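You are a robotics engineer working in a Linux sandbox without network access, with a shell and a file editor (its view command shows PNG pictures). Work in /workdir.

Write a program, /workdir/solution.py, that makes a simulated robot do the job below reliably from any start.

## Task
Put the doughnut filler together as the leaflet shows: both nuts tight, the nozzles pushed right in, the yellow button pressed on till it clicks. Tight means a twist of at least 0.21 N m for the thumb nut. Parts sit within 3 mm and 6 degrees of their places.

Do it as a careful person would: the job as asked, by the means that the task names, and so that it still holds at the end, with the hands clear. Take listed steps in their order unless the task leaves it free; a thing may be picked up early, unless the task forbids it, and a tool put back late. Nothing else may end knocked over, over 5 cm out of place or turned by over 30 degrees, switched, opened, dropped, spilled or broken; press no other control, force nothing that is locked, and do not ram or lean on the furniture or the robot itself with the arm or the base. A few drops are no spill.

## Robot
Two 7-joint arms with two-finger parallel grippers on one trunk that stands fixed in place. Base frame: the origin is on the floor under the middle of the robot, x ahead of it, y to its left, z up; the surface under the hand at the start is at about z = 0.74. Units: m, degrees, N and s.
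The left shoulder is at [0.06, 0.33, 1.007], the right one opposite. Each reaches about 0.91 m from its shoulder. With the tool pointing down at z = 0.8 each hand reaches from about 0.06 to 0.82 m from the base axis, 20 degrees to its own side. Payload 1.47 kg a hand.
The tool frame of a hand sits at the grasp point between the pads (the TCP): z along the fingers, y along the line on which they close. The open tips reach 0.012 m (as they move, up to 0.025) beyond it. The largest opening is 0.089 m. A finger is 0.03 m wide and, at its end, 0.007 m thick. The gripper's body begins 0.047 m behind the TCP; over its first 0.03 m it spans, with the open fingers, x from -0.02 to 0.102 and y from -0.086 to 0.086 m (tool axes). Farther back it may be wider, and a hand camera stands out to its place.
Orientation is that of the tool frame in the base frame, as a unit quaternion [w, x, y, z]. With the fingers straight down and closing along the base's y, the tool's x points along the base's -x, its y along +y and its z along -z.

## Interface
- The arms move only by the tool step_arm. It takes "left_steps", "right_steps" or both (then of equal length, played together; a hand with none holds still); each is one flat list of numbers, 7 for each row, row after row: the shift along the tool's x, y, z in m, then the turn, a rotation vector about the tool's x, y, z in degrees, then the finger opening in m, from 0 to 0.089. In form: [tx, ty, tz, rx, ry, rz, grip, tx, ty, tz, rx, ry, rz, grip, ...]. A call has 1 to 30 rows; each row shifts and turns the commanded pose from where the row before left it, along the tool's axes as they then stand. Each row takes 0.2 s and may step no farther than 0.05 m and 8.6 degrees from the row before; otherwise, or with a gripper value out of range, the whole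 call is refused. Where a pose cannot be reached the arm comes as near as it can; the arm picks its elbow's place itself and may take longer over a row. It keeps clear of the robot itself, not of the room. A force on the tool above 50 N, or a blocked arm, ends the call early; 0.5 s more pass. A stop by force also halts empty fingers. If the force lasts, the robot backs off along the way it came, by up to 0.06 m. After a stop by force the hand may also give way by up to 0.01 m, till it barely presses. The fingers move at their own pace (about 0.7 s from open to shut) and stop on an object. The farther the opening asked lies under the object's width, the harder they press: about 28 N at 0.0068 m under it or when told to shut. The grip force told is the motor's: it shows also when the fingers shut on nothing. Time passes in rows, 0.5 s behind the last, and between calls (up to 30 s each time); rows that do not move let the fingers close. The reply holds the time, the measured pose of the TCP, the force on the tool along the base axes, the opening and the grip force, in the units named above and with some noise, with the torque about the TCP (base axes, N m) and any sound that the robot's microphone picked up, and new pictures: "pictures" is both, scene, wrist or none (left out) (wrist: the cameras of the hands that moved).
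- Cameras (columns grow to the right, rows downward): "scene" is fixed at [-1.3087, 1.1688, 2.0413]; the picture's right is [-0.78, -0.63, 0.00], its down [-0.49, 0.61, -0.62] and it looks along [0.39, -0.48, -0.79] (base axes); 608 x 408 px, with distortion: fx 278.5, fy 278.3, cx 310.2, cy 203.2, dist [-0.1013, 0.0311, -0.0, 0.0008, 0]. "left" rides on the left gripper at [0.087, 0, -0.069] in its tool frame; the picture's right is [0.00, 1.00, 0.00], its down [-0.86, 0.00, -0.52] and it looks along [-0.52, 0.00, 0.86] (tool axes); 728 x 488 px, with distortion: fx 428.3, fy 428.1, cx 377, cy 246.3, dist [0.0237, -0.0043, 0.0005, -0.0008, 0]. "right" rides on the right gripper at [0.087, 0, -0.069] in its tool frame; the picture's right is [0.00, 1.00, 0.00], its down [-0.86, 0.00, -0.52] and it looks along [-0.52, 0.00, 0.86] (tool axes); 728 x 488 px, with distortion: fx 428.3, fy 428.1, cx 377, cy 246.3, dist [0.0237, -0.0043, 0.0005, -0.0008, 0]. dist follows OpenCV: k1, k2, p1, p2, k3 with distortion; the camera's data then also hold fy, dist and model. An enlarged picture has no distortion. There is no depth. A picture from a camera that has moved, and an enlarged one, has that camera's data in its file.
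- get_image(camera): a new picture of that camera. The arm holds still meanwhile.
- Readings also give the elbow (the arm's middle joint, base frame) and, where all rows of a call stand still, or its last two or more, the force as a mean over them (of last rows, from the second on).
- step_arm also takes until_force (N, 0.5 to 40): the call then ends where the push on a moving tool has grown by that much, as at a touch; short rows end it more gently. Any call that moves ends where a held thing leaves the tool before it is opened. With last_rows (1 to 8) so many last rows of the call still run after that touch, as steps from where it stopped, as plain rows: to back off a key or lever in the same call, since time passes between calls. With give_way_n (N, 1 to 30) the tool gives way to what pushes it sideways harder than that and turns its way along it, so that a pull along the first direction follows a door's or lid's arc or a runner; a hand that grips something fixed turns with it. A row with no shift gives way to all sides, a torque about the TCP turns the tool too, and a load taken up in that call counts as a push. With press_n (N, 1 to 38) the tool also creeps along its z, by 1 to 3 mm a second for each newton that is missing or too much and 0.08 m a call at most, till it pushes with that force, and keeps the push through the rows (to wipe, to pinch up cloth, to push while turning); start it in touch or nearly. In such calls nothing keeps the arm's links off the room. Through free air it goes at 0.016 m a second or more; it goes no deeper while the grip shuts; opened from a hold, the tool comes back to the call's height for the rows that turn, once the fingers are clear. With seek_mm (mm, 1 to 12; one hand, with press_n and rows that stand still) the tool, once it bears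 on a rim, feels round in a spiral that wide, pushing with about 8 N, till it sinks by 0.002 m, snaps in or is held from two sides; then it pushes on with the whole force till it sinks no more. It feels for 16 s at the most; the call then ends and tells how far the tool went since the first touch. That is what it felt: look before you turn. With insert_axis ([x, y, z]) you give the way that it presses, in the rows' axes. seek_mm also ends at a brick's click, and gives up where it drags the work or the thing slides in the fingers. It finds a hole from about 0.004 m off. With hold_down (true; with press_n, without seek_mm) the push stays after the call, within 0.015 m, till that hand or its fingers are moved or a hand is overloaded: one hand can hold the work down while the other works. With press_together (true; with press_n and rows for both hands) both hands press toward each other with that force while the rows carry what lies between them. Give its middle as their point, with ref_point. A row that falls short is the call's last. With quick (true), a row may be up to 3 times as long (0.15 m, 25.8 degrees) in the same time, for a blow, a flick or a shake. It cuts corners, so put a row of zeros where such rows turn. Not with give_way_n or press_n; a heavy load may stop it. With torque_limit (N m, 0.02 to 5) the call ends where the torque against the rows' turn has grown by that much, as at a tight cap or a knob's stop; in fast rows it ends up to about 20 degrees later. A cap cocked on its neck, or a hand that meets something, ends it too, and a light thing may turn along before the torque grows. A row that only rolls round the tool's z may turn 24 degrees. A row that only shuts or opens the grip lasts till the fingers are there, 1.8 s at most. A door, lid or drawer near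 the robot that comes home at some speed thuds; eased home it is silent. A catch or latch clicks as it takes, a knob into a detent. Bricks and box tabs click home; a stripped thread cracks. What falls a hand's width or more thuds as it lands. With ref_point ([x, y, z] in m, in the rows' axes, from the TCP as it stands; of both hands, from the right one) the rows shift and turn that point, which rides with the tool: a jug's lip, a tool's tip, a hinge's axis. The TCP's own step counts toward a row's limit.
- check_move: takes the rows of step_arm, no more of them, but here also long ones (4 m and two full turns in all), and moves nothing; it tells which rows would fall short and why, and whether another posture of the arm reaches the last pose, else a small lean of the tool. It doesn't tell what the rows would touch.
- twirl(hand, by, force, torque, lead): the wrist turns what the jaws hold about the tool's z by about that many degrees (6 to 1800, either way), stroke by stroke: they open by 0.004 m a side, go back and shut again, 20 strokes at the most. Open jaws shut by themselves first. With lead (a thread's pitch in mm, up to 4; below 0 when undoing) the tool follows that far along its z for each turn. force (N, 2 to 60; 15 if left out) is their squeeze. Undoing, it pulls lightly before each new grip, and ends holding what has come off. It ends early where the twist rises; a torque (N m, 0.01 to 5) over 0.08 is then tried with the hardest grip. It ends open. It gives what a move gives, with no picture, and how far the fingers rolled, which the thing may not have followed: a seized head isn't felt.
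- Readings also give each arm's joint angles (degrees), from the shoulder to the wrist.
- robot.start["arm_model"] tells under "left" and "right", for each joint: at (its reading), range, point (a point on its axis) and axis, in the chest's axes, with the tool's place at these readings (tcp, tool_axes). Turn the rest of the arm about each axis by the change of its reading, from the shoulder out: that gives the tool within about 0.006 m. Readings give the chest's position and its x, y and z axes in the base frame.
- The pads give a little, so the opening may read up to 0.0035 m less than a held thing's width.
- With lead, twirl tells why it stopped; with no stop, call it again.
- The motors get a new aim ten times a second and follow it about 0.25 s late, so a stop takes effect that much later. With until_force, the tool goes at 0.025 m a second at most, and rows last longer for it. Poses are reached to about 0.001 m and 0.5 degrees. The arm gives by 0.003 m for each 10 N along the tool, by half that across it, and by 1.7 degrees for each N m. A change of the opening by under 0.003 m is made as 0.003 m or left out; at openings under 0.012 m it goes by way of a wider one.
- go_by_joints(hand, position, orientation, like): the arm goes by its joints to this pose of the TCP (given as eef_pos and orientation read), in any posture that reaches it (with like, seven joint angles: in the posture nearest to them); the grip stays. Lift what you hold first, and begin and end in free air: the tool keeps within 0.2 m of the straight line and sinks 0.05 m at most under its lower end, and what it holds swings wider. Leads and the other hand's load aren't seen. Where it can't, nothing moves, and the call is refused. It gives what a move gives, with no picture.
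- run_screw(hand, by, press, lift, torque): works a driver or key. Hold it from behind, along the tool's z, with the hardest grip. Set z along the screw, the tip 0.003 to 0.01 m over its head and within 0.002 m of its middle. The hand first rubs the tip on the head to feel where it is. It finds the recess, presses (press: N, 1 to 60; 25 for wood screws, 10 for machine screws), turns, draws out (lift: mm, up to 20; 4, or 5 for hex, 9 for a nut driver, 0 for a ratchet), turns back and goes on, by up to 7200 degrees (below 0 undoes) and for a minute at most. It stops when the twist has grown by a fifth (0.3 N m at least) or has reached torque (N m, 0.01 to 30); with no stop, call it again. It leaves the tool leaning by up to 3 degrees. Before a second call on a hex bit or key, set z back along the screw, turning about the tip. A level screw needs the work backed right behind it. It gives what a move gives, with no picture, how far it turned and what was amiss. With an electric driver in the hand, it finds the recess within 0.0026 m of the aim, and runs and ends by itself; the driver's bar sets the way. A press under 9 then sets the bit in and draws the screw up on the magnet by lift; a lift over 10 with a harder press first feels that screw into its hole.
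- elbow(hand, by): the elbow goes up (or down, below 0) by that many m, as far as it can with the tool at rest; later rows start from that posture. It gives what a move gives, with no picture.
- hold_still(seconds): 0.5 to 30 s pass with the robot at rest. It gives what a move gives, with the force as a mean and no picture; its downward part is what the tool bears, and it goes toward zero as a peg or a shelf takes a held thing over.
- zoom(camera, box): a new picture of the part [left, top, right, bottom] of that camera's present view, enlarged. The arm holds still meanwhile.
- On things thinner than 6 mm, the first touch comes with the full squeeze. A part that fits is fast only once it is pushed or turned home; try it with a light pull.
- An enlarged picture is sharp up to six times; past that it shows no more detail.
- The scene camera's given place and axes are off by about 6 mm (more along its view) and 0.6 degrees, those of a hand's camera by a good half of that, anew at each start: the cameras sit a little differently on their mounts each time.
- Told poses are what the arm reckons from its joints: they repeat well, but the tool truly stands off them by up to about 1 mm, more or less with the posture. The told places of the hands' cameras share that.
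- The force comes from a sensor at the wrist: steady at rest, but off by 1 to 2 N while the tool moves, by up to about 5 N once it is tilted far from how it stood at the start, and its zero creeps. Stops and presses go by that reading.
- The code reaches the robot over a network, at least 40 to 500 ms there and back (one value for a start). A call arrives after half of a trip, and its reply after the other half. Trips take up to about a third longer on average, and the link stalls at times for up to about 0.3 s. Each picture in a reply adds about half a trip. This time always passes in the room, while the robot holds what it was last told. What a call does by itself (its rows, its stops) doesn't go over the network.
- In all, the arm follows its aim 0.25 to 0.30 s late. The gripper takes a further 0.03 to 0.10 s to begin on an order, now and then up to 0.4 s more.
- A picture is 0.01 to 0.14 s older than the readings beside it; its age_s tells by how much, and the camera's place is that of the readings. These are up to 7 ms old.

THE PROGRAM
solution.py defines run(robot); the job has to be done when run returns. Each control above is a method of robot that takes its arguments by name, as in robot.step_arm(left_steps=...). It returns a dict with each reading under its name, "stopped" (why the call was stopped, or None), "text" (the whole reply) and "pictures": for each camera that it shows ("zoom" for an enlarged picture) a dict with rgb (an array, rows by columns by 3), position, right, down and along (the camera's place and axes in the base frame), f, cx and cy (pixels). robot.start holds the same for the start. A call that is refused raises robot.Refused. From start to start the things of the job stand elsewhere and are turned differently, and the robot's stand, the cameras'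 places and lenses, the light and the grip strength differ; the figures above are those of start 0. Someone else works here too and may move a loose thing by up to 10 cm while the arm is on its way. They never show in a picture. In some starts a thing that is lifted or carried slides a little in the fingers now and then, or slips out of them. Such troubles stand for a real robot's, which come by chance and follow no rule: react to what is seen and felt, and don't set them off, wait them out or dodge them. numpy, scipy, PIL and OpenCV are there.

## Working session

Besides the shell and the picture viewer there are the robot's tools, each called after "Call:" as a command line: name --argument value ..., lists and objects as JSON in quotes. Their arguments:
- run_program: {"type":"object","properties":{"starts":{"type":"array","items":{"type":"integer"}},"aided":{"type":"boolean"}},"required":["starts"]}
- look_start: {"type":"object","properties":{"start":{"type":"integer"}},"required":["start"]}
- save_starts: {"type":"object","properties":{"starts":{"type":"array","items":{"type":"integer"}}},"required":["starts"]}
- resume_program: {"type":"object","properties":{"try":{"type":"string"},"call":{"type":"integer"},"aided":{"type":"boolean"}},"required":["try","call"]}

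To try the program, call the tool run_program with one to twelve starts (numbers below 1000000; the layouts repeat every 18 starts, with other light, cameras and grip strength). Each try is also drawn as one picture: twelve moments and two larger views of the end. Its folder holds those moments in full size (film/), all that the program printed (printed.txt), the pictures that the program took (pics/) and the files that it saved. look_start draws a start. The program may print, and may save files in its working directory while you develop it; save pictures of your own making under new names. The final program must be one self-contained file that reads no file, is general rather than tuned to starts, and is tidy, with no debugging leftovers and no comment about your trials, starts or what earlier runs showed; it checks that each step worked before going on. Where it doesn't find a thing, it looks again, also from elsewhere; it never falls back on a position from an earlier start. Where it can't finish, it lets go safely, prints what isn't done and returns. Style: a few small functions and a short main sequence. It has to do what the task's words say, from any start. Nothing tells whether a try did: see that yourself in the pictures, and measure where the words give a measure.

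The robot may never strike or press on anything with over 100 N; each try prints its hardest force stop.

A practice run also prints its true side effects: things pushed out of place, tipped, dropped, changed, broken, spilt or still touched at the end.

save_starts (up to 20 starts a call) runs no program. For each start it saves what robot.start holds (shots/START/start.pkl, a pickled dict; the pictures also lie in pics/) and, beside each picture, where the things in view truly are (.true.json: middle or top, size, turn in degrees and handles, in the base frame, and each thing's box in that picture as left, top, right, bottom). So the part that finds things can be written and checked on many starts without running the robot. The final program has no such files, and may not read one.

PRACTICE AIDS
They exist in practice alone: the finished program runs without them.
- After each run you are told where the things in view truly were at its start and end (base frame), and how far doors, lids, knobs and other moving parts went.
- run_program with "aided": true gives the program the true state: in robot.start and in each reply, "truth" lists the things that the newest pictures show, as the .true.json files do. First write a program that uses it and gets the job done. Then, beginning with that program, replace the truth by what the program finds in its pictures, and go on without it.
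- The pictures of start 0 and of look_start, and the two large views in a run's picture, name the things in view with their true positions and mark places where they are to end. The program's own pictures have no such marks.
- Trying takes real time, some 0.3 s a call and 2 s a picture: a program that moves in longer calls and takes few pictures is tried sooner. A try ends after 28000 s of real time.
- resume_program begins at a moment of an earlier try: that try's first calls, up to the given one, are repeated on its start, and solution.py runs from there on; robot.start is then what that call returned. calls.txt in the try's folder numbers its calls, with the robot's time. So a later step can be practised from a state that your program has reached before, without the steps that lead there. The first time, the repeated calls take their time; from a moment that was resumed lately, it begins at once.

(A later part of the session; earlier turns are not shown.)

Call:
run_program --starts '[212,213,214,215,216,217,218,219,220,221,222,223]'

```text
start 212: the program ran to its end; ended at 1648 s after 567 calls; force stops 0; side effects: none; picture: runs/031_start212/film.png
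truly, at the start (base frame, m): doughnut filler base middle [0.545, 0.025, 0.804], turned -29.0 degrees; drip pan middle [0.41, -0.213, 0.772], turned -89.0 degrees; pump block middle [0.624, 0.312, 0.783], turned -93.0 degrees; red valve middle [0.416, -0.343, 0.775], turned -89.0 degrees; green sleeve middle [0.491, -0.341, 0.778], turned -89.0 degrees; gasket middle [0.436, 0.321, 0.771], turned -93.0 degrees; head plate middle [0.528, 0.317, 0.782], turned -93.0 degrees; custard hopper middle [0.657, -0.461, 0.781], turned 177.0 degrees; hopper lid middle [0.642, -0.188, 0.78], turned -89.0 degrees; plunger middle [0.55, -0.29, 0.792], turned -89.0 degrees; filling nozzle middle [0.707, 0.378, 0.779], turned -3.0 degrees; filling nozzle middle [0.701, 0.25, 0.779], turned -3.0 degrees; thumb nut middle [0.487, -0.171, 0.77], turned -89.0 degrees; thumb nut middle [0.489, -0.246, 0.77], turned -89.0 degrees; plunger button middle [0.546, -0.21, 0.776], turned -89.0 degrees; drying board middle [0.539, -0.26, 0.751], turned -89.0 degrees
truly, at the end (base frame, m): doughnut filler base middle [0.545, 0.025, 0.804], turned -29.0 degrees; drip pan middle [0.526, -0.01, 0.781], turned 152.0 degrees; pump block middle [0.564, 0.06, 0.821], turned -29.0 degrees; red valve middle [0.535, 0.077, 0.839], turned -29.0 degrees; green sleeve middle [0.598, 0.041, 0.842], turned 151.0 degrees; gasket middle [0.563, 0.06, 0.843], turned -29.0 degrees; head plate middle [0.563, 0.06, 0.857], turned -29.0 degrees; custard hopper middle [0.657, -0.461, 0.781], turned 177.0 degrees; hopper lid middle [0.642, -0.188, 0.78], turned -89.0 degrees; filling nozzle middle [0.708, 0.378, 0.779], turned -3.0 degrees; filling nozzle middle [0.702, 0.25, 0.779], turned -3.0 degrees;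 thumb nut middle [0.496, 0.098, 0.87], turned -105.0 degrees; thumb nut middle [0.632, 0.023, 0.868], turned 2.0 degrees; drying board middle [0.539, -0.26, 0.751], turned -89.0 degrees; drying board middle [0.564, 0.315, 0.761], turned -93.0 degrees; leaflet middle [0.901, 0.285, 0.873], turned -86.0 degrees
pan: the pan does not sit in its place
block: the block is not where it was
gasket: the gasket does not go on
gasket: the gasket does not go on
gasket: the gasket does not go on
nut 2: the nut 2 does not sit in its place
nut 2: the nut 2 does not sit in its place
nut 2: the nut 2 does not sit in its place
nut 2: the nut 2 does not sit in its place
nut 2: the nut 2 does not sit in its place
nut 2: the nut 2 does not sit in its place
Not finished: the nut 2 could not be dealt with. Still to be fitted: nut 2, nut 1, nozzle 1, nozzle 2, plunger, button, hopper, lid.

start 213: the program ran to its end; ended at 1232 s after 359 calls; force stops 0; side effects: none; picture: runs/031_start213/film.png
truly, at the start (base frame, m): doughnut filler base middle [0.558, -0.036, 0.804], turned -144.0 degrees; drip pan middle [0.436, -0.27, 0.772], turned -90.0 degrees; pump block middle [0.643, 0.267, 0.783], turned -82.0 degrees; red valve middle [0.438, -0.4, 0.775], turned -90.0 degrees; green sleeve middle [0.513, -0.4, 0.778], turned -90.0 degrees; gasket middle [0.457, 0.24, 0.771], turned -82.0 degrees; head plate middle [0.548, 0.253, 0.782], turned -82.0 degrees; custard hopper middle [0.668, -0.391, 0.817], turned -90.0 degrees; hopper lid middle [0.669, -0.251, 0.78], turned -90.0 degrees; plunger middle [0.573, -0.351, 0.792], turned -90.0 degrees; filling nozzle middle [0.712, 0.347, 0.779], turned 8.0 degrees; filling nozzle middle [0.731, 0.221,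 0.779], turned 8.0 degrees; thumb nut middle [0.514, -0.23, 0.77], turned -90.0 degrees; thumb nut middle [0.513, -0.305, 0.77], turned -90.0 degrees; plunger button middle [0.572, -0.271, 0.776], turned -90.0 degrees; drying board middle [0.563, -0.321, 0.751], turned -90.0 degrees
truly, at the end (base frame, m): doughnut filler base middle [0.558, -0.036, 0.804], turned -144.0 degrees; drip pan middle [0.535, -0.003, 0.778], turned -144.0 degrees; pump block middle [0.581, -0.069, 0.821], turned -144.0 degrees; red valve middle [0.609, -0.05, 0.839], turned 170.0 degrees; green sleeve middle [0.549, -0.092, 0.842], turned -131.0 degrees; gasket middle [0.581, -0.069, 0.843], turned -144.0 degrees; head plate middle [0.581, -0.068, 0.857], turned -144.0 degrees; custard hopper middle [0.609, -0.048, 0.924], turned 5.0 degrees; hopper lid middle [0.61, -0.049, 1.007], turned -144.0 degrees; plunger middle [0.55, -0.092, 0.874], turned 96.0 degrees; filling nozzle middle [0.524, -0.043, 0.812], turned -144.0 degrees; filling nozzle middle [0.575, -0.007, 0.812], turned -144.0 degrees; thumb nut middle [0.518, -0.114, 0.868], turned -151.0 degrees; plunger button middle [0.55, -0.092, 0.925], turned 21.0 degrees; checked napkin middle [0.542, 0.533, 0.758], its own corners [[0.619, 0.596, 0.741], [0.548, 0.54, 0.741], [0.591, 0.427, 0.741], [0.432, 0.581, 0.741]], 29% lying open

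start 214: the program ran to its end; ended at 1096 s after 351 calls; force stops 0; side effects: none; picture: runs/031_start214/film.png
truly, at the start (base frame, m): doughnut filler base middle [0.529, 0.379, 0.804], turned 40.0 degrees; drip pan middle [0.354, 0.087, 0.772], turned -85.0 degrees; pump block middle [0.603, 0.66, 0.783], turned -91.0 degrees; green sleeve middle [0.443, -0.036, 0.778], turned -85.0 degrees; gasket middle [0.415, 0.663, 0.771], turned -91.0 degrees; head plate middle [0.507, 0.662, 0.782], turned -91.0 degrees; custard hopper middle [0.596, -0.013, 0.817], turned -85.0 degrees; hopper lid middle [0.584, 0.127, 0.78], turned -85.0 degrees; plunger middle [0.498, 0.019, 0.792], turned -85.0 degrees; filling nozzle middle [0.684, 0.729, 0.779], turned -1.0 degrees; filling nozzle middle [0.682, 0.601, 0.779], turned -1.0 degrees; thumb nut middle [0.428, 0.133, 0.77], turned -85.0 degrees; thumb nut middle [0.435, 0.059, 0.77], turned -85.0 degrees; plunger button middle [0.49, 0.098, 0.776], turned -85.0 degrees; drying board middle [0.486, 0.048, 0.751], turned -85.0 degrees; drying board middle [0.543, 0.661, 0.761], turned -91.0 degrees
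truly, at the end (base frame, m): doughnut filler base middle [0.528, 0.38, 0.804], turned 40.0 degrees; drip pan middle [0.553, 0.351, 0.778], turned 40.0 degrees; pump block middle [0.502, 0.411, 0.821], turned 40.0 degrees; green sleeve middle [0.533, 0.437, 0.842], turned 105.0 degrees; head plate middle [0.503, 0.411, 0.857], turned 40.0 degrees; custard hopper middle [0.477, 0.389, 0.924], turned -35.0 degrees; hopper lid middle [0.477, 0.39, 1.007], turned 42.0 degrees; filling nozzle middle [0.561, 0.39, 0.812], turned 41.0 degrees; thumb nut middle [0.562, 0.461, 0.868], turned 30.0 degrees; plunger button middle [0.533, 0.437, 0.925], turned -50.0 degrees

start 215: the program ran to its end; ended at 951 s after 329 calls; force stops 0; side effects: none; picture: runs/031_start215/film.png
truly, at the start (base frame, m): doughnut filler base middle [0.53, 0.169, 0.804], turned -3.0 degrees; drip pan middle [0.404, -0.132, 0.772], turned -89.0 degrees; pump block middle [0.606, 0.42, 0.783], turned -89.0 degrees; red valve middle [0.408, -0.262, 0.775], turned -89.0 degrees; green sleeve middle [0.483, -0.261, 0.778], turned -89.0 degrees; gasket middle [0.418, 0.418, 0.771], turned -89.0 degrees; head plate middle [0.51, 0.419, 0.782], turned -89.0 degrees; custard hopper middle [0.638, -0.249, 0.817], turned -89.0 degrees; hopper lid middle [0.637, -0.109, 0.78], turned -89.0 degrees; plunger middle [0.543, -0.211, 0.792], turned -89.0 degrees; filling nozzle middle [0.685, 0.49, 0.779], turned 1.0 degrees; filling nozzle middle [0.686, 0.362, 0.779], turned 1.0 degrees; thumb nut middle [0.481, -0.091, 0.77], turned -89.0 degrees; thumb nut middle [0.482, -0.166, 0.77], turned -89.0 degrees; plunger button middle [0.54, -0.131, 0.776], turned -89.0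 degrees; drying board middle [0.532, -0.181, 0.751], turned -89.0 degrees
truly, at the end (base frame, m): doughnut filler base middle [0.53, 0.17, 0.804], turned -2.0 degrees; drip pan middle [0.529, 0.13, 0.778], turned 178.0 degrees; pump block middle [0.532, 0.21, 0.821], turned -2.0 degrees; head plate middle [0.532, 0.211, 0.857], turned -2.0 degrees; custard hopper middle [0.498, 0.211, 0.924], turned -48.0 degrees; hopper lid middle [0.498, 0.212, 1.007], turned -77.0 degrees; filling nozzle middle [0.562, 0.155, 0.812], turned -2.0 degrees; filling nozzle middle [0.498, 0.158, 0.812], turned -2.0 degrees; thumb nut middle [0.61, 0.207, 0.868], turned -15.0 degrees; plunger button middle [0.571, 0.208, 0.925], turned 148.0 degrees; drying board middle [0.546, 0.419, 0.761], turned -89.0 degrees

start 216: the program ran to its end; ended at 1356 s after 452 calls; force stops 0; side effects: none; picture: runs/031_start216/film.png
truly, at the start (base frame, m): doughnut filler base middle [0.385, -0.032, 0.804], turned -142.0 degrees; drip pan middle [0.275, -0.278, 0.772], turned -94.0 degrees; pump block middle [0.5, 0.26, 0.783], turned -92.0 degrees; green sleeve middle [0.343, -0.414, 0.778], turned -94.0 degrees; gasket middle [0.312, 0.265, 0.771], turned -92.0 degrees; head plate middle [0.404, 0.263, 0.782], turned -92.0 degrees; custard hopper middle [0.499, -0.414, 0.817], turned -94.0 degrees; hopper lid middle [0.509, -0.275, 0.78], turned -94.0 degrees; plunger middle [0.407, -0.368, 0.792], turned -94.0 degrees; filling nozzle middle [0.582, 0.327, 0.779], turned -2.0 degrees; filling nozzle middle [0.579, 0.199, 0.779], turned -2.0 degrees; thumb nut middle [0.355, -0.244, 0.77], turned -94.0 degrees; thumb nut middle [0.35, -0.319,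 0.77], turned -94.0 degrees; plunger button middle [0.41, -0.288, 0.776], turned -94.0 degrees; drying board middle [0.399, -0.337, 0.751], turned -94.0 degrees; drying board middle [0.44, 0.262, 0.761], turned -92.0 degrees
truly, at the end (base frame, m): doughnut filler base middle [0.391, -0.035, 0.804], turned -146.0 degrees; drip pan middle [0.367, -0.002, 0.778], turned -145.0 degrees; pump block middle [0.413, -0.069, 0.821], turned -145.0 degrees; red valve middle [0.441, -0.05, 0.839], turned 150.0 degrees; green sleeve middle [0.381, -0.092, 0.842], turned -34.0 degrees; gasket middle [0.414, -0.069, 0.843], turned -146.0 degrees; head plate middle [0.414, -0.068, 0.857], turned -145.0 degrees; custard hopper middle [0.441, -0.049, 0.924], turned -8.0 degrees; hopper lid middle [0.442, -0.049, 1.007], turned -11.0 degrees; filling nozzle middle [0.356, -0.043, 0.812], turned -145.0 degrees; filling nozzle middle [0.409, -0.006, 0.812], turned -146.0 degrees; thumb nut middle [0.478, -0.024, 0.868], turned -171.0 degrees; thumb nut middle [0.349, -0.112, 0.868], turned 117.0 degrees; plunger button middle [0.381, -0.092, 0.925], turned 34.0 degrees; checked napkin middle [0.342, 0.533, 0.758], its own corners [[0.418, 0.596, 0.741], [0.347, 0.54, 0.741], [0.391, 0.427, 0.741], [0.231, 0.581, 0.741]], 29% lying open
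block: the block slipped out of the fingers
plate: the plate slipped out of the fingers
plate: the plate slipped out of the fingers
nozzle 1: the nozzle 1 slipped out of the fingers

start 217: the program ran to its end; ended at 1209 s after 350 calls; force stops 0; side effects: none; picture: runs/031_start217/film.png
truly, at the start (base frame, m): doughnut filler base middle [0.376, -0.289, 0.804], turned 179.0 degrees; drip pan middle [0.328, -0.502, 0.772], turned -102.0 degrees; pump block middle [0.497, -0.01, 0.783], turned -85.0 degrees; red valve middle [0.303, -0.629, 0.775], turned -102.0 degrees; green sleeve middle [0.377, -0.645, 0.778], turned -102.0 degrees; gasket middle [0.31, -0.026, 0.771], turned -85.0 degrees; head plate middle [0.401, -0.018, 0.782], turned -85.0 degrees; custard hopper middle [0.53, -0.668, 0.817], turned -102.0 degrees; hopper lid middle [0.56, -0.531, 0.78], turned -102.0 degrees; plunger middle [0.446, -0.609, 0.792], turned -102.0 degrees; filling nozzle middle [0.571, 0.066, 0.779], turned 5.0 degrees; filling nozzle middle [0.582, -0.062, 0.779], turned 5.0 degrees; thumb nut middle [0.412, -0.479, 0.77], turned -102.0 degrees; thumb nut middle [0.397, -0.552, 0.77], turned -102.0 degrees; plunger button middle [0.461, -0.53, 0.776], turned -102.0 degrees; drying board middle [0.442, -0.577, 0.751], turned -102.0 degrees
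truly, at the end (base frame, m): doughnut filler base middle [0.376, -0.29, 0.804], turned 179.0 degrees; drip pan middle [0.377, -0.25, 0.778], turned 179.0 degrees; pump block middle [0.375, -0.33, 0.821], turned 179.0 degrees; green sleeve middle [0.335, -0.328, 0.842], turned 28.0 degrees; gasket middle [0.375, -0.329, 0.843], turned 179.0 degrees; head plate middle [0.375, -0.33, 0.857], turned 180.0 degrees; custard hopper middle [0.409, -0.33, 0.924], turned -179.0 degrees; hopper lid middle [0.409, -0.331, 1.007], turned -105.0 degrees; plunger middle [0.334, -0.328, 0.874], turned -75.0 degrees; filling nozzle middle [0.344, -0.275, 0.812], turned 179.0 degrees; filling nozzle middle [0.408, -0.276, 0.812], turned 180.0 degrees; thumb nut middle [0.453, -0.331, 0.868], turned -106.0 degrees; thumb nut middle [0.298, -0.329, 0.868], turned 165.0 degrees; plunger button middle [0.334, -0.328, 0.925], turned 164.0 degrees; checked napkin middle [0.392, 0.283, 0.758], its own corners [[0.468, 0.346, 0.741], [0.397, 0.29, 0.741], [0.441, 0.177, 0.741], [0.282, 0.331, 0.741]], 29% lying open; drying board middle [0.442, -0.577, 0.751], turned -102.0 degrees
plate: the plate slipped out of the fingers

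start 218: the program ran to its end; ended at 1254 s after 404 calls; force stops 0; side effects: none; picture: runs/031_start218/film.png
truly, at the start (base frame, m): doughnut filler base middle [0.41, -0.022, 0.804], turned -108.0 degrees; drip pan middle [0.265, -0.262, 0.772], turned -92.0 degrees; pump block middle [0.472, 0.281, 0.783], turned -89.0 degrees; red valve middle [0.264, -0.392, 0.775], turned -92.0 degrees; green sleeve middle [0.339, -0.394, 0.778], turned -92.0 degrees; gasket middle [0.284, 0.276, 0.771], turned -89.0 degrees; head plate middle [0.376, 0.278, 0.782], turned -89.0 degrees; custard hopper middle [0.495, -0.389, 0.817], turned -92.0 degrees; hopper lid middle [0.499, -0.249, 0.78], turned -92.0 degrees; plunger middle [0.401, -0.346, 0.792], turned -92.0 degrees; filling nozzle middle [0.55, 0.352, 0.779], turned 1.0 degrees; filling nozzle middle [0.553, 0.224, 0.779], turned 1.0 degrees; thumb nut middle [0.344, -0.224, 0.77], turned -92.0 degrees; thumb nut middle [0.342, -0.299, 0.77], turned -92.0 degrees; plunger button middle [0.401, -0.266, 0.776], turned -92.0 degrees; drying board middle [0.392, -0.316, 0.751], turned -92.0 degrees
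truly, at the end (base frame, m): doughnut filler base middle [0.41, -0.022, 0.804], turned -108.0 degrees; drip pan middle [0.372, -0.01, 0.778], turned 72.0 degrees; pump block middle [0.448, -0.035, 0.821], turned -108.0 degrees; red valve middle [0.459, -0.003, 0.839], turned -63.0 degrees; green sleeve middle [0.435, -0.074, 0.842], turned -168.0 degrees; gasket middle [0.447, -0.035, 0.843], turned -108.0 degrees; head plate middle [0.447, -0.035, 0.857], turned -109.0 degrees; custard hopper middle [0.458, -0.003, 0.924], turned 147.0 degrees; hopper lid middle [0.458, -0.003, 1.007], turned 51.0 degrees; plunger middle [0.435, -0.074, 0.874], turned -88.0 degrees; filling nozzle middle [0.387, -0.048, 0.812], turned -109.0 degrees; filling nozzle middle [0.407, 0.012, 0.812], turned -108.0 degrees; thumb nut middle [0.472, 0.039, 0.868], turned -123.0 degrees; thumb nut middle [0.423, -0.109, 0.868], turned 84.0 degrees; plunger button middle [0.435, -0.074, 0.925], turned -78.0 degrees; checked napkin middle [0.342, 0.533, 0.758], its own corners [[0.418, 0.596, 0.741], [0.347, 0.54, 0.741], [0.391, 0.427, 0.741], [0.231, 0.581, 0.741]], 29% lying open
block: the block is not where it was
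gasket: the gasket does not sit in its place
lid: the lid slipped out of the fingers

start 219: the program ran to its end; ended at 987 s after 328 calls; force stops 0; side effects: none; picture: runs/031_start219/film.png
truly, at the start (base frame, m): doughnut filler base middle [0.597, -0.125, 0.804], turned -179.0 degrees; drip pan middle [0.452, -0.362, 0.772], turned -88.0 degrees; pump block middle [0.653, 0.124, 0.783], turned -84.0 degrees; red valve middle [0.46, -0.492, 0.775], turned -88.0 degrees; green sleeve middle [0.535, -0.489, 0.778], turned -88.0 degrees; gasket middle [0.466, 0.104, 0.771], turned -84.0 degrees; head plate middle [0.558, 0.114, 0.782], turned -84.0 degrees; custard hopper middle [0.689, -0.474, 0.817], turned -88.0 degrees; hopper lid middle [0.685, -0.334, 0.78], turned -88.0 degrees; plunger middle [0.593, -0.437, 0.792], turned -88.0 degrees; filling nozzle middle [0.725, 0.202, 0.779], turned 6.0 degrees; filling nozzle middle [0.739, 0.075, 0.779], turned 6.0 degrees; thumb nut middle [0.529, -0.319, 0.77], turned -88.0 degrees; thumb nut middle [0.532, -0.394, 0.77], turned -88.0 degrees; plunger button middle [0.588, -0.358, 0.776], turned -88.0 degrees; drying board middle [0.582, -0.408, 0.751], turned -88.0 degrees
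truly, at the end (base frame, m): doughnut filler base middle [0.596, -0.125, 0.804], turned -179.0 degrees; drip pan middle [0.596, -0.084, 0.778], turned -179.0 degrees; pump block middle [0.598, -0.164, 0.821], turned -179.0 degrees; red valve middle [0.633, -0.163, 0.839], turned -103.0 degrees; green sleeve middle [0.558, -0.165, 0.842], turned -104.0 degrees; gasket middle [0.597, -0.165, 0.843], turned -179.0 degrees; head plate middle [0.597, -0.165, 0.857], turned -179.0 degrees; custard hopper middle [0.631, -0.164, 0.924], turned 30.0 degrees; hopper lid middle [0.631, -0.163, 1.007], turned 106.0 degrees; plunger middle [0.558, -0.166, 0.874], turned 61.0 degrees; filling nozzle middle [0.566, -0.111, 0.812], turned -178.0 degrees; filling nozzle middle [0.63, -0.11, 0.813], turned -179.0 degrees; thumb nut middle [0.519, -0.167, 0.868], turned -116.0 degrees; plunger button middle [0.558, -0.166, 0.925], turned 61.0 degrees; drying board middle [0.582, -0.408, 0.751], turned -88.0 degrees; checked napkin middle [0.542, 0.433, 0.758], its own corners [[0.619, 0.496, 0.741], [0.548, 0.44, 0.741], [0.591, 0.327, 0.741], [0.432, 0.481, 0.741]], 29% lying open
truly, parts that move: cream mailer front wall turns from 90 (shut) to 0 (open) degrees: 0 at the start, 0 to 0 on the way, 0 at the end

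start 220: the program ran to its end; ended at 1216 s after 406 calls; force stops 0; side effects: none; picture: runs/031_start220/film.png
truly, at the start (base frame, m): doughnut filler base middle [0.606, 0.436, 0.804], turned 15.0 degrees; drip pan middle [0.515, 0.199, 0.772], turned -99.0 degrees; pump block middle [0.719, 0.713, 0.783], turned -94.0 degrees; red valve middle [0.498, 0.07, 0.775], turned -99.0 degrees; green sleeve middle [0.572, 0.058, 0.778], turned -99.0 degrees; gasket middle [0.531, 0.726, 0.771], turned -94.0 degrees; head plate middle [0.623, 0.72, 0.782], turned -94.0 degrees; custard hopper middle [0.727, 0.045, 0.817], turned -99.0 degrees; hopper lid middle [0.748, 0.183, 0.78], turned -99.0 degrees; plunger middle [0.639, 0.099, 0.792], turned -99.0 degrees; filling nozzle middle [0.803, 0.776, 0.779], turned -4.0 degrees; filling nozzle middle [0.794, 0.649, 0.779], turned -4.0 degrees; thumb nut middle [0.598, 0.226, 0.77], turned -99.0 degrees; thumb nut middle [0.587, 0.152, 0.77], turned -99.0 degrees; plunger button middle [0.649, 0.178, 0.776], turned -99.0 degrees; drying board middle [0.634, 0.13, 0.751], turned -99.0 degrees
truly, at the end (base frame, m): doughnut filler base middle [0.606, 0.436, 0.804], turned 15.0 degrees; drip pan middle [0.616, 0.398, 0.778], turned 15.0 degrees; pump block middle [0.595, 0.474, 0.821], turned 15.0 degrees; green sleeve middle [0.635, 0.484, 0.842], turned -92.0 degrees; head plate middle [0.596, 0.474, 0.857], turned 15.0 degrees; custard hopper middle [0.563, 0.466, 0.924], turned 105.0 degrees; hopper lid middle [0.563, 0.464, 1.007], turned -120.0 degrees; plunger middle [0.635, 0.485, 0.874], turned 90.0 degrees; filling nozzle middle [0.64, 0.43, 0.813], turned 9.0 degrees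; filling nozzle middle [0.578, 0.414, 0.813], turned 16.0 degrees; thumb nut middle [0.671, 0.494, 0.868], turned -2.0 degrees; plunger button middle [0.635, 0.485, 0.925], turned 135.0 degrees
truly, parts that move: cream mailer front wall turns from 90 (shut) to 0 (open) degrees: 0 at the start, 0 to 0 on the way, 0 at the end; cream mailer left front ear turns from 90 (shut) to 0 (open) degrees: -0 at the start, -0 to -0 on the way, -0 at the end
nozzle 2: the nozzle 2 is not between the fingers

start 221: the program ran to its end; ended at 1312 s after 427 calls; force stops 0; side effects: none; picture: runs/031_start221/film.png
truly, at the start (base frame, m): doughnut filler base middle [0.695, 0.076, 0.804], turned -104.0 degrees; drip pan middle [0.553, -0.184, 0.772], turned -91.0 degrees; pump block middle [0.748, 0.362, 0.783], turned -93.0 degrees; red valve middle [0.554, -0.314, 0.775], turned -91.0 degrees; green sleeve middle [0.629, -0.315, 0.778], turned -91.0 degrees; gasket middle [0.561, 0.372, 0.771], turned -93.0 degrees; head plate middle [0.653, 0.367, 0.782], turned -93.0 degrees; custard hopper middle [0.784, -0.307, 0.817], turned -91.0 degrees; hopper lid middle [0.786, -0.167, 0.78], turned -91.0 degrees; plunger middle [0.69, -0.266, 0.792], turned -91.0 degrees; filling nozzle middle [0.832, 0.428, 0.779], turned -3.0 degrees; filling nozzle middle [0.825, 0.3, 0.779], turned -3.0 degrees; thumb nut middle [0.631, -0.145, 0.77], turned -91.0 degrees; thumb nut middle [0.63, -0.22, 0.77], turned -91.0 degrees; plunger button middle [0.689, -0.186, 0.776], turned -91.0 degrees; checked napkin middle [0.642, 0.633, 0.758], its own corners [[0.718, 0.696, 0.741], [0.647, 0.64, 0.741], [0.691, 0.527, 0.741], [0.531, 0.681, 0.741]],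 29% lying open
truly, at the end (base frame, m): doughnut filler base middle [0.636, 0.086, 0.804], turned -104.0 degrees; drip pan middle [0.597, 0.095, 0.778], turned -104.0 degrees; pump block middle [0.674, 0.076, 0.821], turned -104.0 degrees; red valve middle [0.683, 0.109, 0.839], turned -59.0 degrees; green sleeve middle [0.665, 0.038, 0.842], turned -58.0 degrees; gasket middle [0.674, 0.076, 0.843], turned -104.0 degrees; head plate middle [0.674, 0.076, 0.857], turned -104.0 degrees; custard hopper middle [0.683, 0.108, 0.924], turned -61.0 degrees; hopper lid middle [0.683, 0.108, 1.007], turned -73.0 degrees; plunger middle [0.665, 0.038, 0.874], turned -61.0 degrees; filling nozzle middle [0.614, 0.058, 0.812], turned -102.0 degrees; filling nozzle middle [0.63, 0.12, 0.812], turned -102.0 degrees; thumb nut middle [0.694, 0.152, 0.868], turned -72.0 degrees; thumb nut middle [0.655, 0.001, 0.868], turned -58.0 degrees; plunger button middle [0.665, 0.038, 0.925], turned -74.0 degrees
nut 2: the nut 2 slipped out of the fingers

start 222: the program ran to its end; ended at 1003 s after 330 calls; force stops 0; side effects: none; picture: runs/031_start222/film.png
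truly, at the start (base frame, m): doughnut filler base middle [0.39, -0.078, 0.804], turned -175.0 degrees; drip pan middle [0.321, -0.331, 0.772], turned -96.0 degrees; pump block middle [0.538, 0.215, 0.783], turned -79.0 degrees; green sleeve middle [0.385, -0.468, 0.778], turned -96.0 degrees; gasket middle [0.353, 0.178, 0.771], turned -79.0 degrees; head plate middle [0.444, 0.196, 0.782], turned -79.0 degrees; custard hopper middle [0.54, -0.475, 0.817], turned -96.0 degrees; hopper lid middle [0.555, -0.335, 0.78], turned -96.0 degrees; plunger middle [0.45, -0.425, 0.792], turned -96.0 degrees; filling nozzle middle [0.602, 0.299, 0.779], turned 11.0 degrees; filling nozzle middle [0.628, 0.174, 0.779], turned 11.0 degrees; thumb nut middle [0.403, -0.299, 0.77], turned -96.0 degrees; thumb nut middle [0.395, -0.374, 0.77], turned -96.0 degrees; plunger button middle [0.456, -0.345, 0.776], turned -96.0 degrees; drying board middle [0.443, -0.394, 0.751], turned -96.0 degrees; drying board middle [0.479, 0.204, 0.761], turned -79.0 degrees
truly, at the end (base frame, m): doughnut filler base middle [0.39, -0.078, 0.804], turned -175.0 degrees; drip pan middle [0.387, -0.039, 0.778], turned -175.0 degrees; pump block middle [0.394, -0.117, 0.821], turned -175.0 degrees; green sleeve middle [0.354, -0.121, 0.842], turned -56.0 degrees; gasket middle [0.393, -0.118, 0.843], turned -175.0 degrees; head plate middle [0.393, -0.118, 0.857], turned -175.0 degrees; custard hopper middle [0.427, -0.115, 0.924], turned -160.0 degrees; hopper lid middle [0.428, -0.115, 1.007], turned 65.0 degrees; filling nozzle middle [0.357, -0.066, 0.812], turned -174.0 degrees; filling nozzle middle [0.421, -0.06, 0.812], turned -174.0 degrees; thumb nut middle [0.471, -0.111, 0.868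], turned -156.0 degrees; thumb nut middle [0.316, -0.125, 0.868], turned -70.0 degrees; plunger button middle [0.354, -0.121, 0.925], turned -160.0 degrees; checked napkin middle [0.392, 0.483, 0.758], its own corners [[0.468, 0.546, 0.741], [0.397, 0.49, 0.741], [0.441, 0.377, 0.741], [0.282, 0.531, 0.741]], 29% lying open
truly, parts that move: cream mailer front wall turns from 90 (shut) to 0 (open) degrees: 0 at the start, 0 to 0 on the way, 0 at the end

start 223: the program ran to its end; ended at 2037 s after 723 calls; force stops 0; side effects: none; picture: runs/031_start223/film.png
truly, at the start (base frame, m): doughnut filler base middle [0.688, 0.062, 0.804], turned -119.0 degrees; drip pan middle [0.559, -0.194, 0.772], turned -86.0 degrees; pump block middle [0.768, 0.364, 0.783], turned -89.0 degrees; red valve middle [0.571, -0.323, 0.775], turned -86.0 degrees; green sleeve middle [0.646, -0.318, 0.778], turned -86.0 degrees; gasket middle [0.58, 0.361, 0.771], turned -89.0 degrees; head plate middle [0.672, 0.362, 0.782], turned -89.0 degrees; custard hopper middle [0.8, -0.297, 0.817], turned -86.0 degrees; hopper lid middle [0.79, -0.158, 0.78], turned -86.0 degrees; plunger middle [0.702, -0.264, 0.792], turned -86.0 degrees; filling nozzle middle [0.847, 0.434, 0.779], turned 1.0 degrees; filling nozzle middle [0.849, 0.306, 0.779], turned 1.0 degrees; thumb nut middle [0.634, -0.148, 0.77], turned -86.0 degrees; thumb nut middle [0.639, -0.223, 0.77], turned -86.0 degrees; plunger button middle [0.694, -0.184, 0.776], turned -86.0 degrees; checked napkin middle [0.642, 0.633, 0.758], its own corners [[0.718, 0.696, 0.741], [0.647, 0.64, 0.741], [0.691, 0.527, 0.741], [0.531, 0.681, 0.741]], 29% lying open
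truly, at the end (base frame, m): doughnut filler base middle [0.634, 0.071, 0.804], turned -120.0 degrees; drip pan middle [0.6, 0.092, 0.778], turned 60.0 degrees; pump block middle [0.669, 0.052, 0.821], turned -120.0 degrees; red valve middle [0.686, 0.081, 0.839], turned -60.0 degrees; green sleeve middle [0.649, 0.016, 0.842], turned 35.0 degrees; gasket middle [0.669, 0.05, 0.843], turned -120.0 degrees; head plate middle [0.669, 0.051, 0.857], turned -120.0 degrees; custard hopper middle [0.686, 0.08, 0.924], turned 115.0 degrees; hopper lid middle [0.687, 0.08, 1.007], turned -94.0 degrees; plunger middle [0.649, 0.016, 0.874], turned -61.0 degrees; filling nozzle middle [0.606, 0.052, 0.812], turned -121.0 degrees; filling nozzle middle [0.638, 0.107, 0.812], turned -119.0 degrees; thumb nut middle [0.708, 0.118, 0.868], turned -75.0 degrees; thumb nut middle [0.629, -0.016, 0.868], turned -57.0 degrees; plunger button middle [0.649, 0.016, 0.925], turned -75.0 degrees
base: the base slipped out of the fingers
nozzle 2: the nozzle 2 slipped out of the fingers
hopper: the right hand did not arrive (out of reach)
hopper: the hopper does not go on
lid: the lid is not where it was
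```

```bash
cd /workdir && ls && wc -l solution.py src/*.py && cmp solution.py runs/031_start212/solution.py; ls runs | tail -20; python3 dev/lint.py
```

```text
dev
pics
runs
shots
solution.py
src
src_018
src_bak_021
src_bak_024
src_bak_029
src_v1
src_v2
start0
  1788 solution.py
   192 src/a_geo.py
   190 src/b_parts.py
   288 src/c_vision.py
   165 src/d_arm.py
   285 src/e_survey.py
   215 src/f_plan.py
   501 src/g_task.py
    54 src/z_dev.py
  3678 total
029_start205
029_start206
029_start207
029_start208
029_start209
029_start210
029_start211
030_start208
031_start212
031_start213
031_start214
031_start215
031_start216
031_start217
031_start218
031_start219
031_start220
031_start221
031_start222
031_start223
unused def run
undefined {'refusal', 'setback'}
lines 1788 long []
longest functions [(22, 'calibrate'), (22, 'find'), (23, 'peck'), (24, 'blue_boards'), (27, 'posture'), (45, 'make_parts')]
['print("The button was pressed as hard as the hand can, but no click was heard.")', 'print(f"{part.name}: {setback}")', 'print(f"Not finished: {setback}. Still to be fitted: {\', \'.join({step.part: None for step in to_do})}.")']
```

```bash
cd /workdir && cat runs/031_start212/printed.txt; echo ------; cat runs/031_start220/printed.txt; ls runs/031_start212 | head -30; ls runs/031_start212/pics | wc -l
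```

```text
pan: the pan does not sit in its place
block: the block is not where it was
gasket: the gasket does not go on
gasket: the gasket does not go on
gasket: the gasket does not go on
nut 2: the nut 2 does not sit in its place
nut 2: the nut 2 does not sit in its place
nut 2: the nut 2 does not sit in its place
nut 2: the nut 2 does not sit in its place
nut 2: the nut 2 does not sit in its place
nut 2: the nut 2 does not sit in its place
Not finished: the nut 2 could not be dealt with. Still to be fitted: nut 2, nut 1, nozzle 1, nozzle 2, plunger, button, hopper, lid.
------
nozzle 2: the nozzle 2 is not between the fingers
calls.txt
film
film.png
pics
printed.txt
solution.py
314
```

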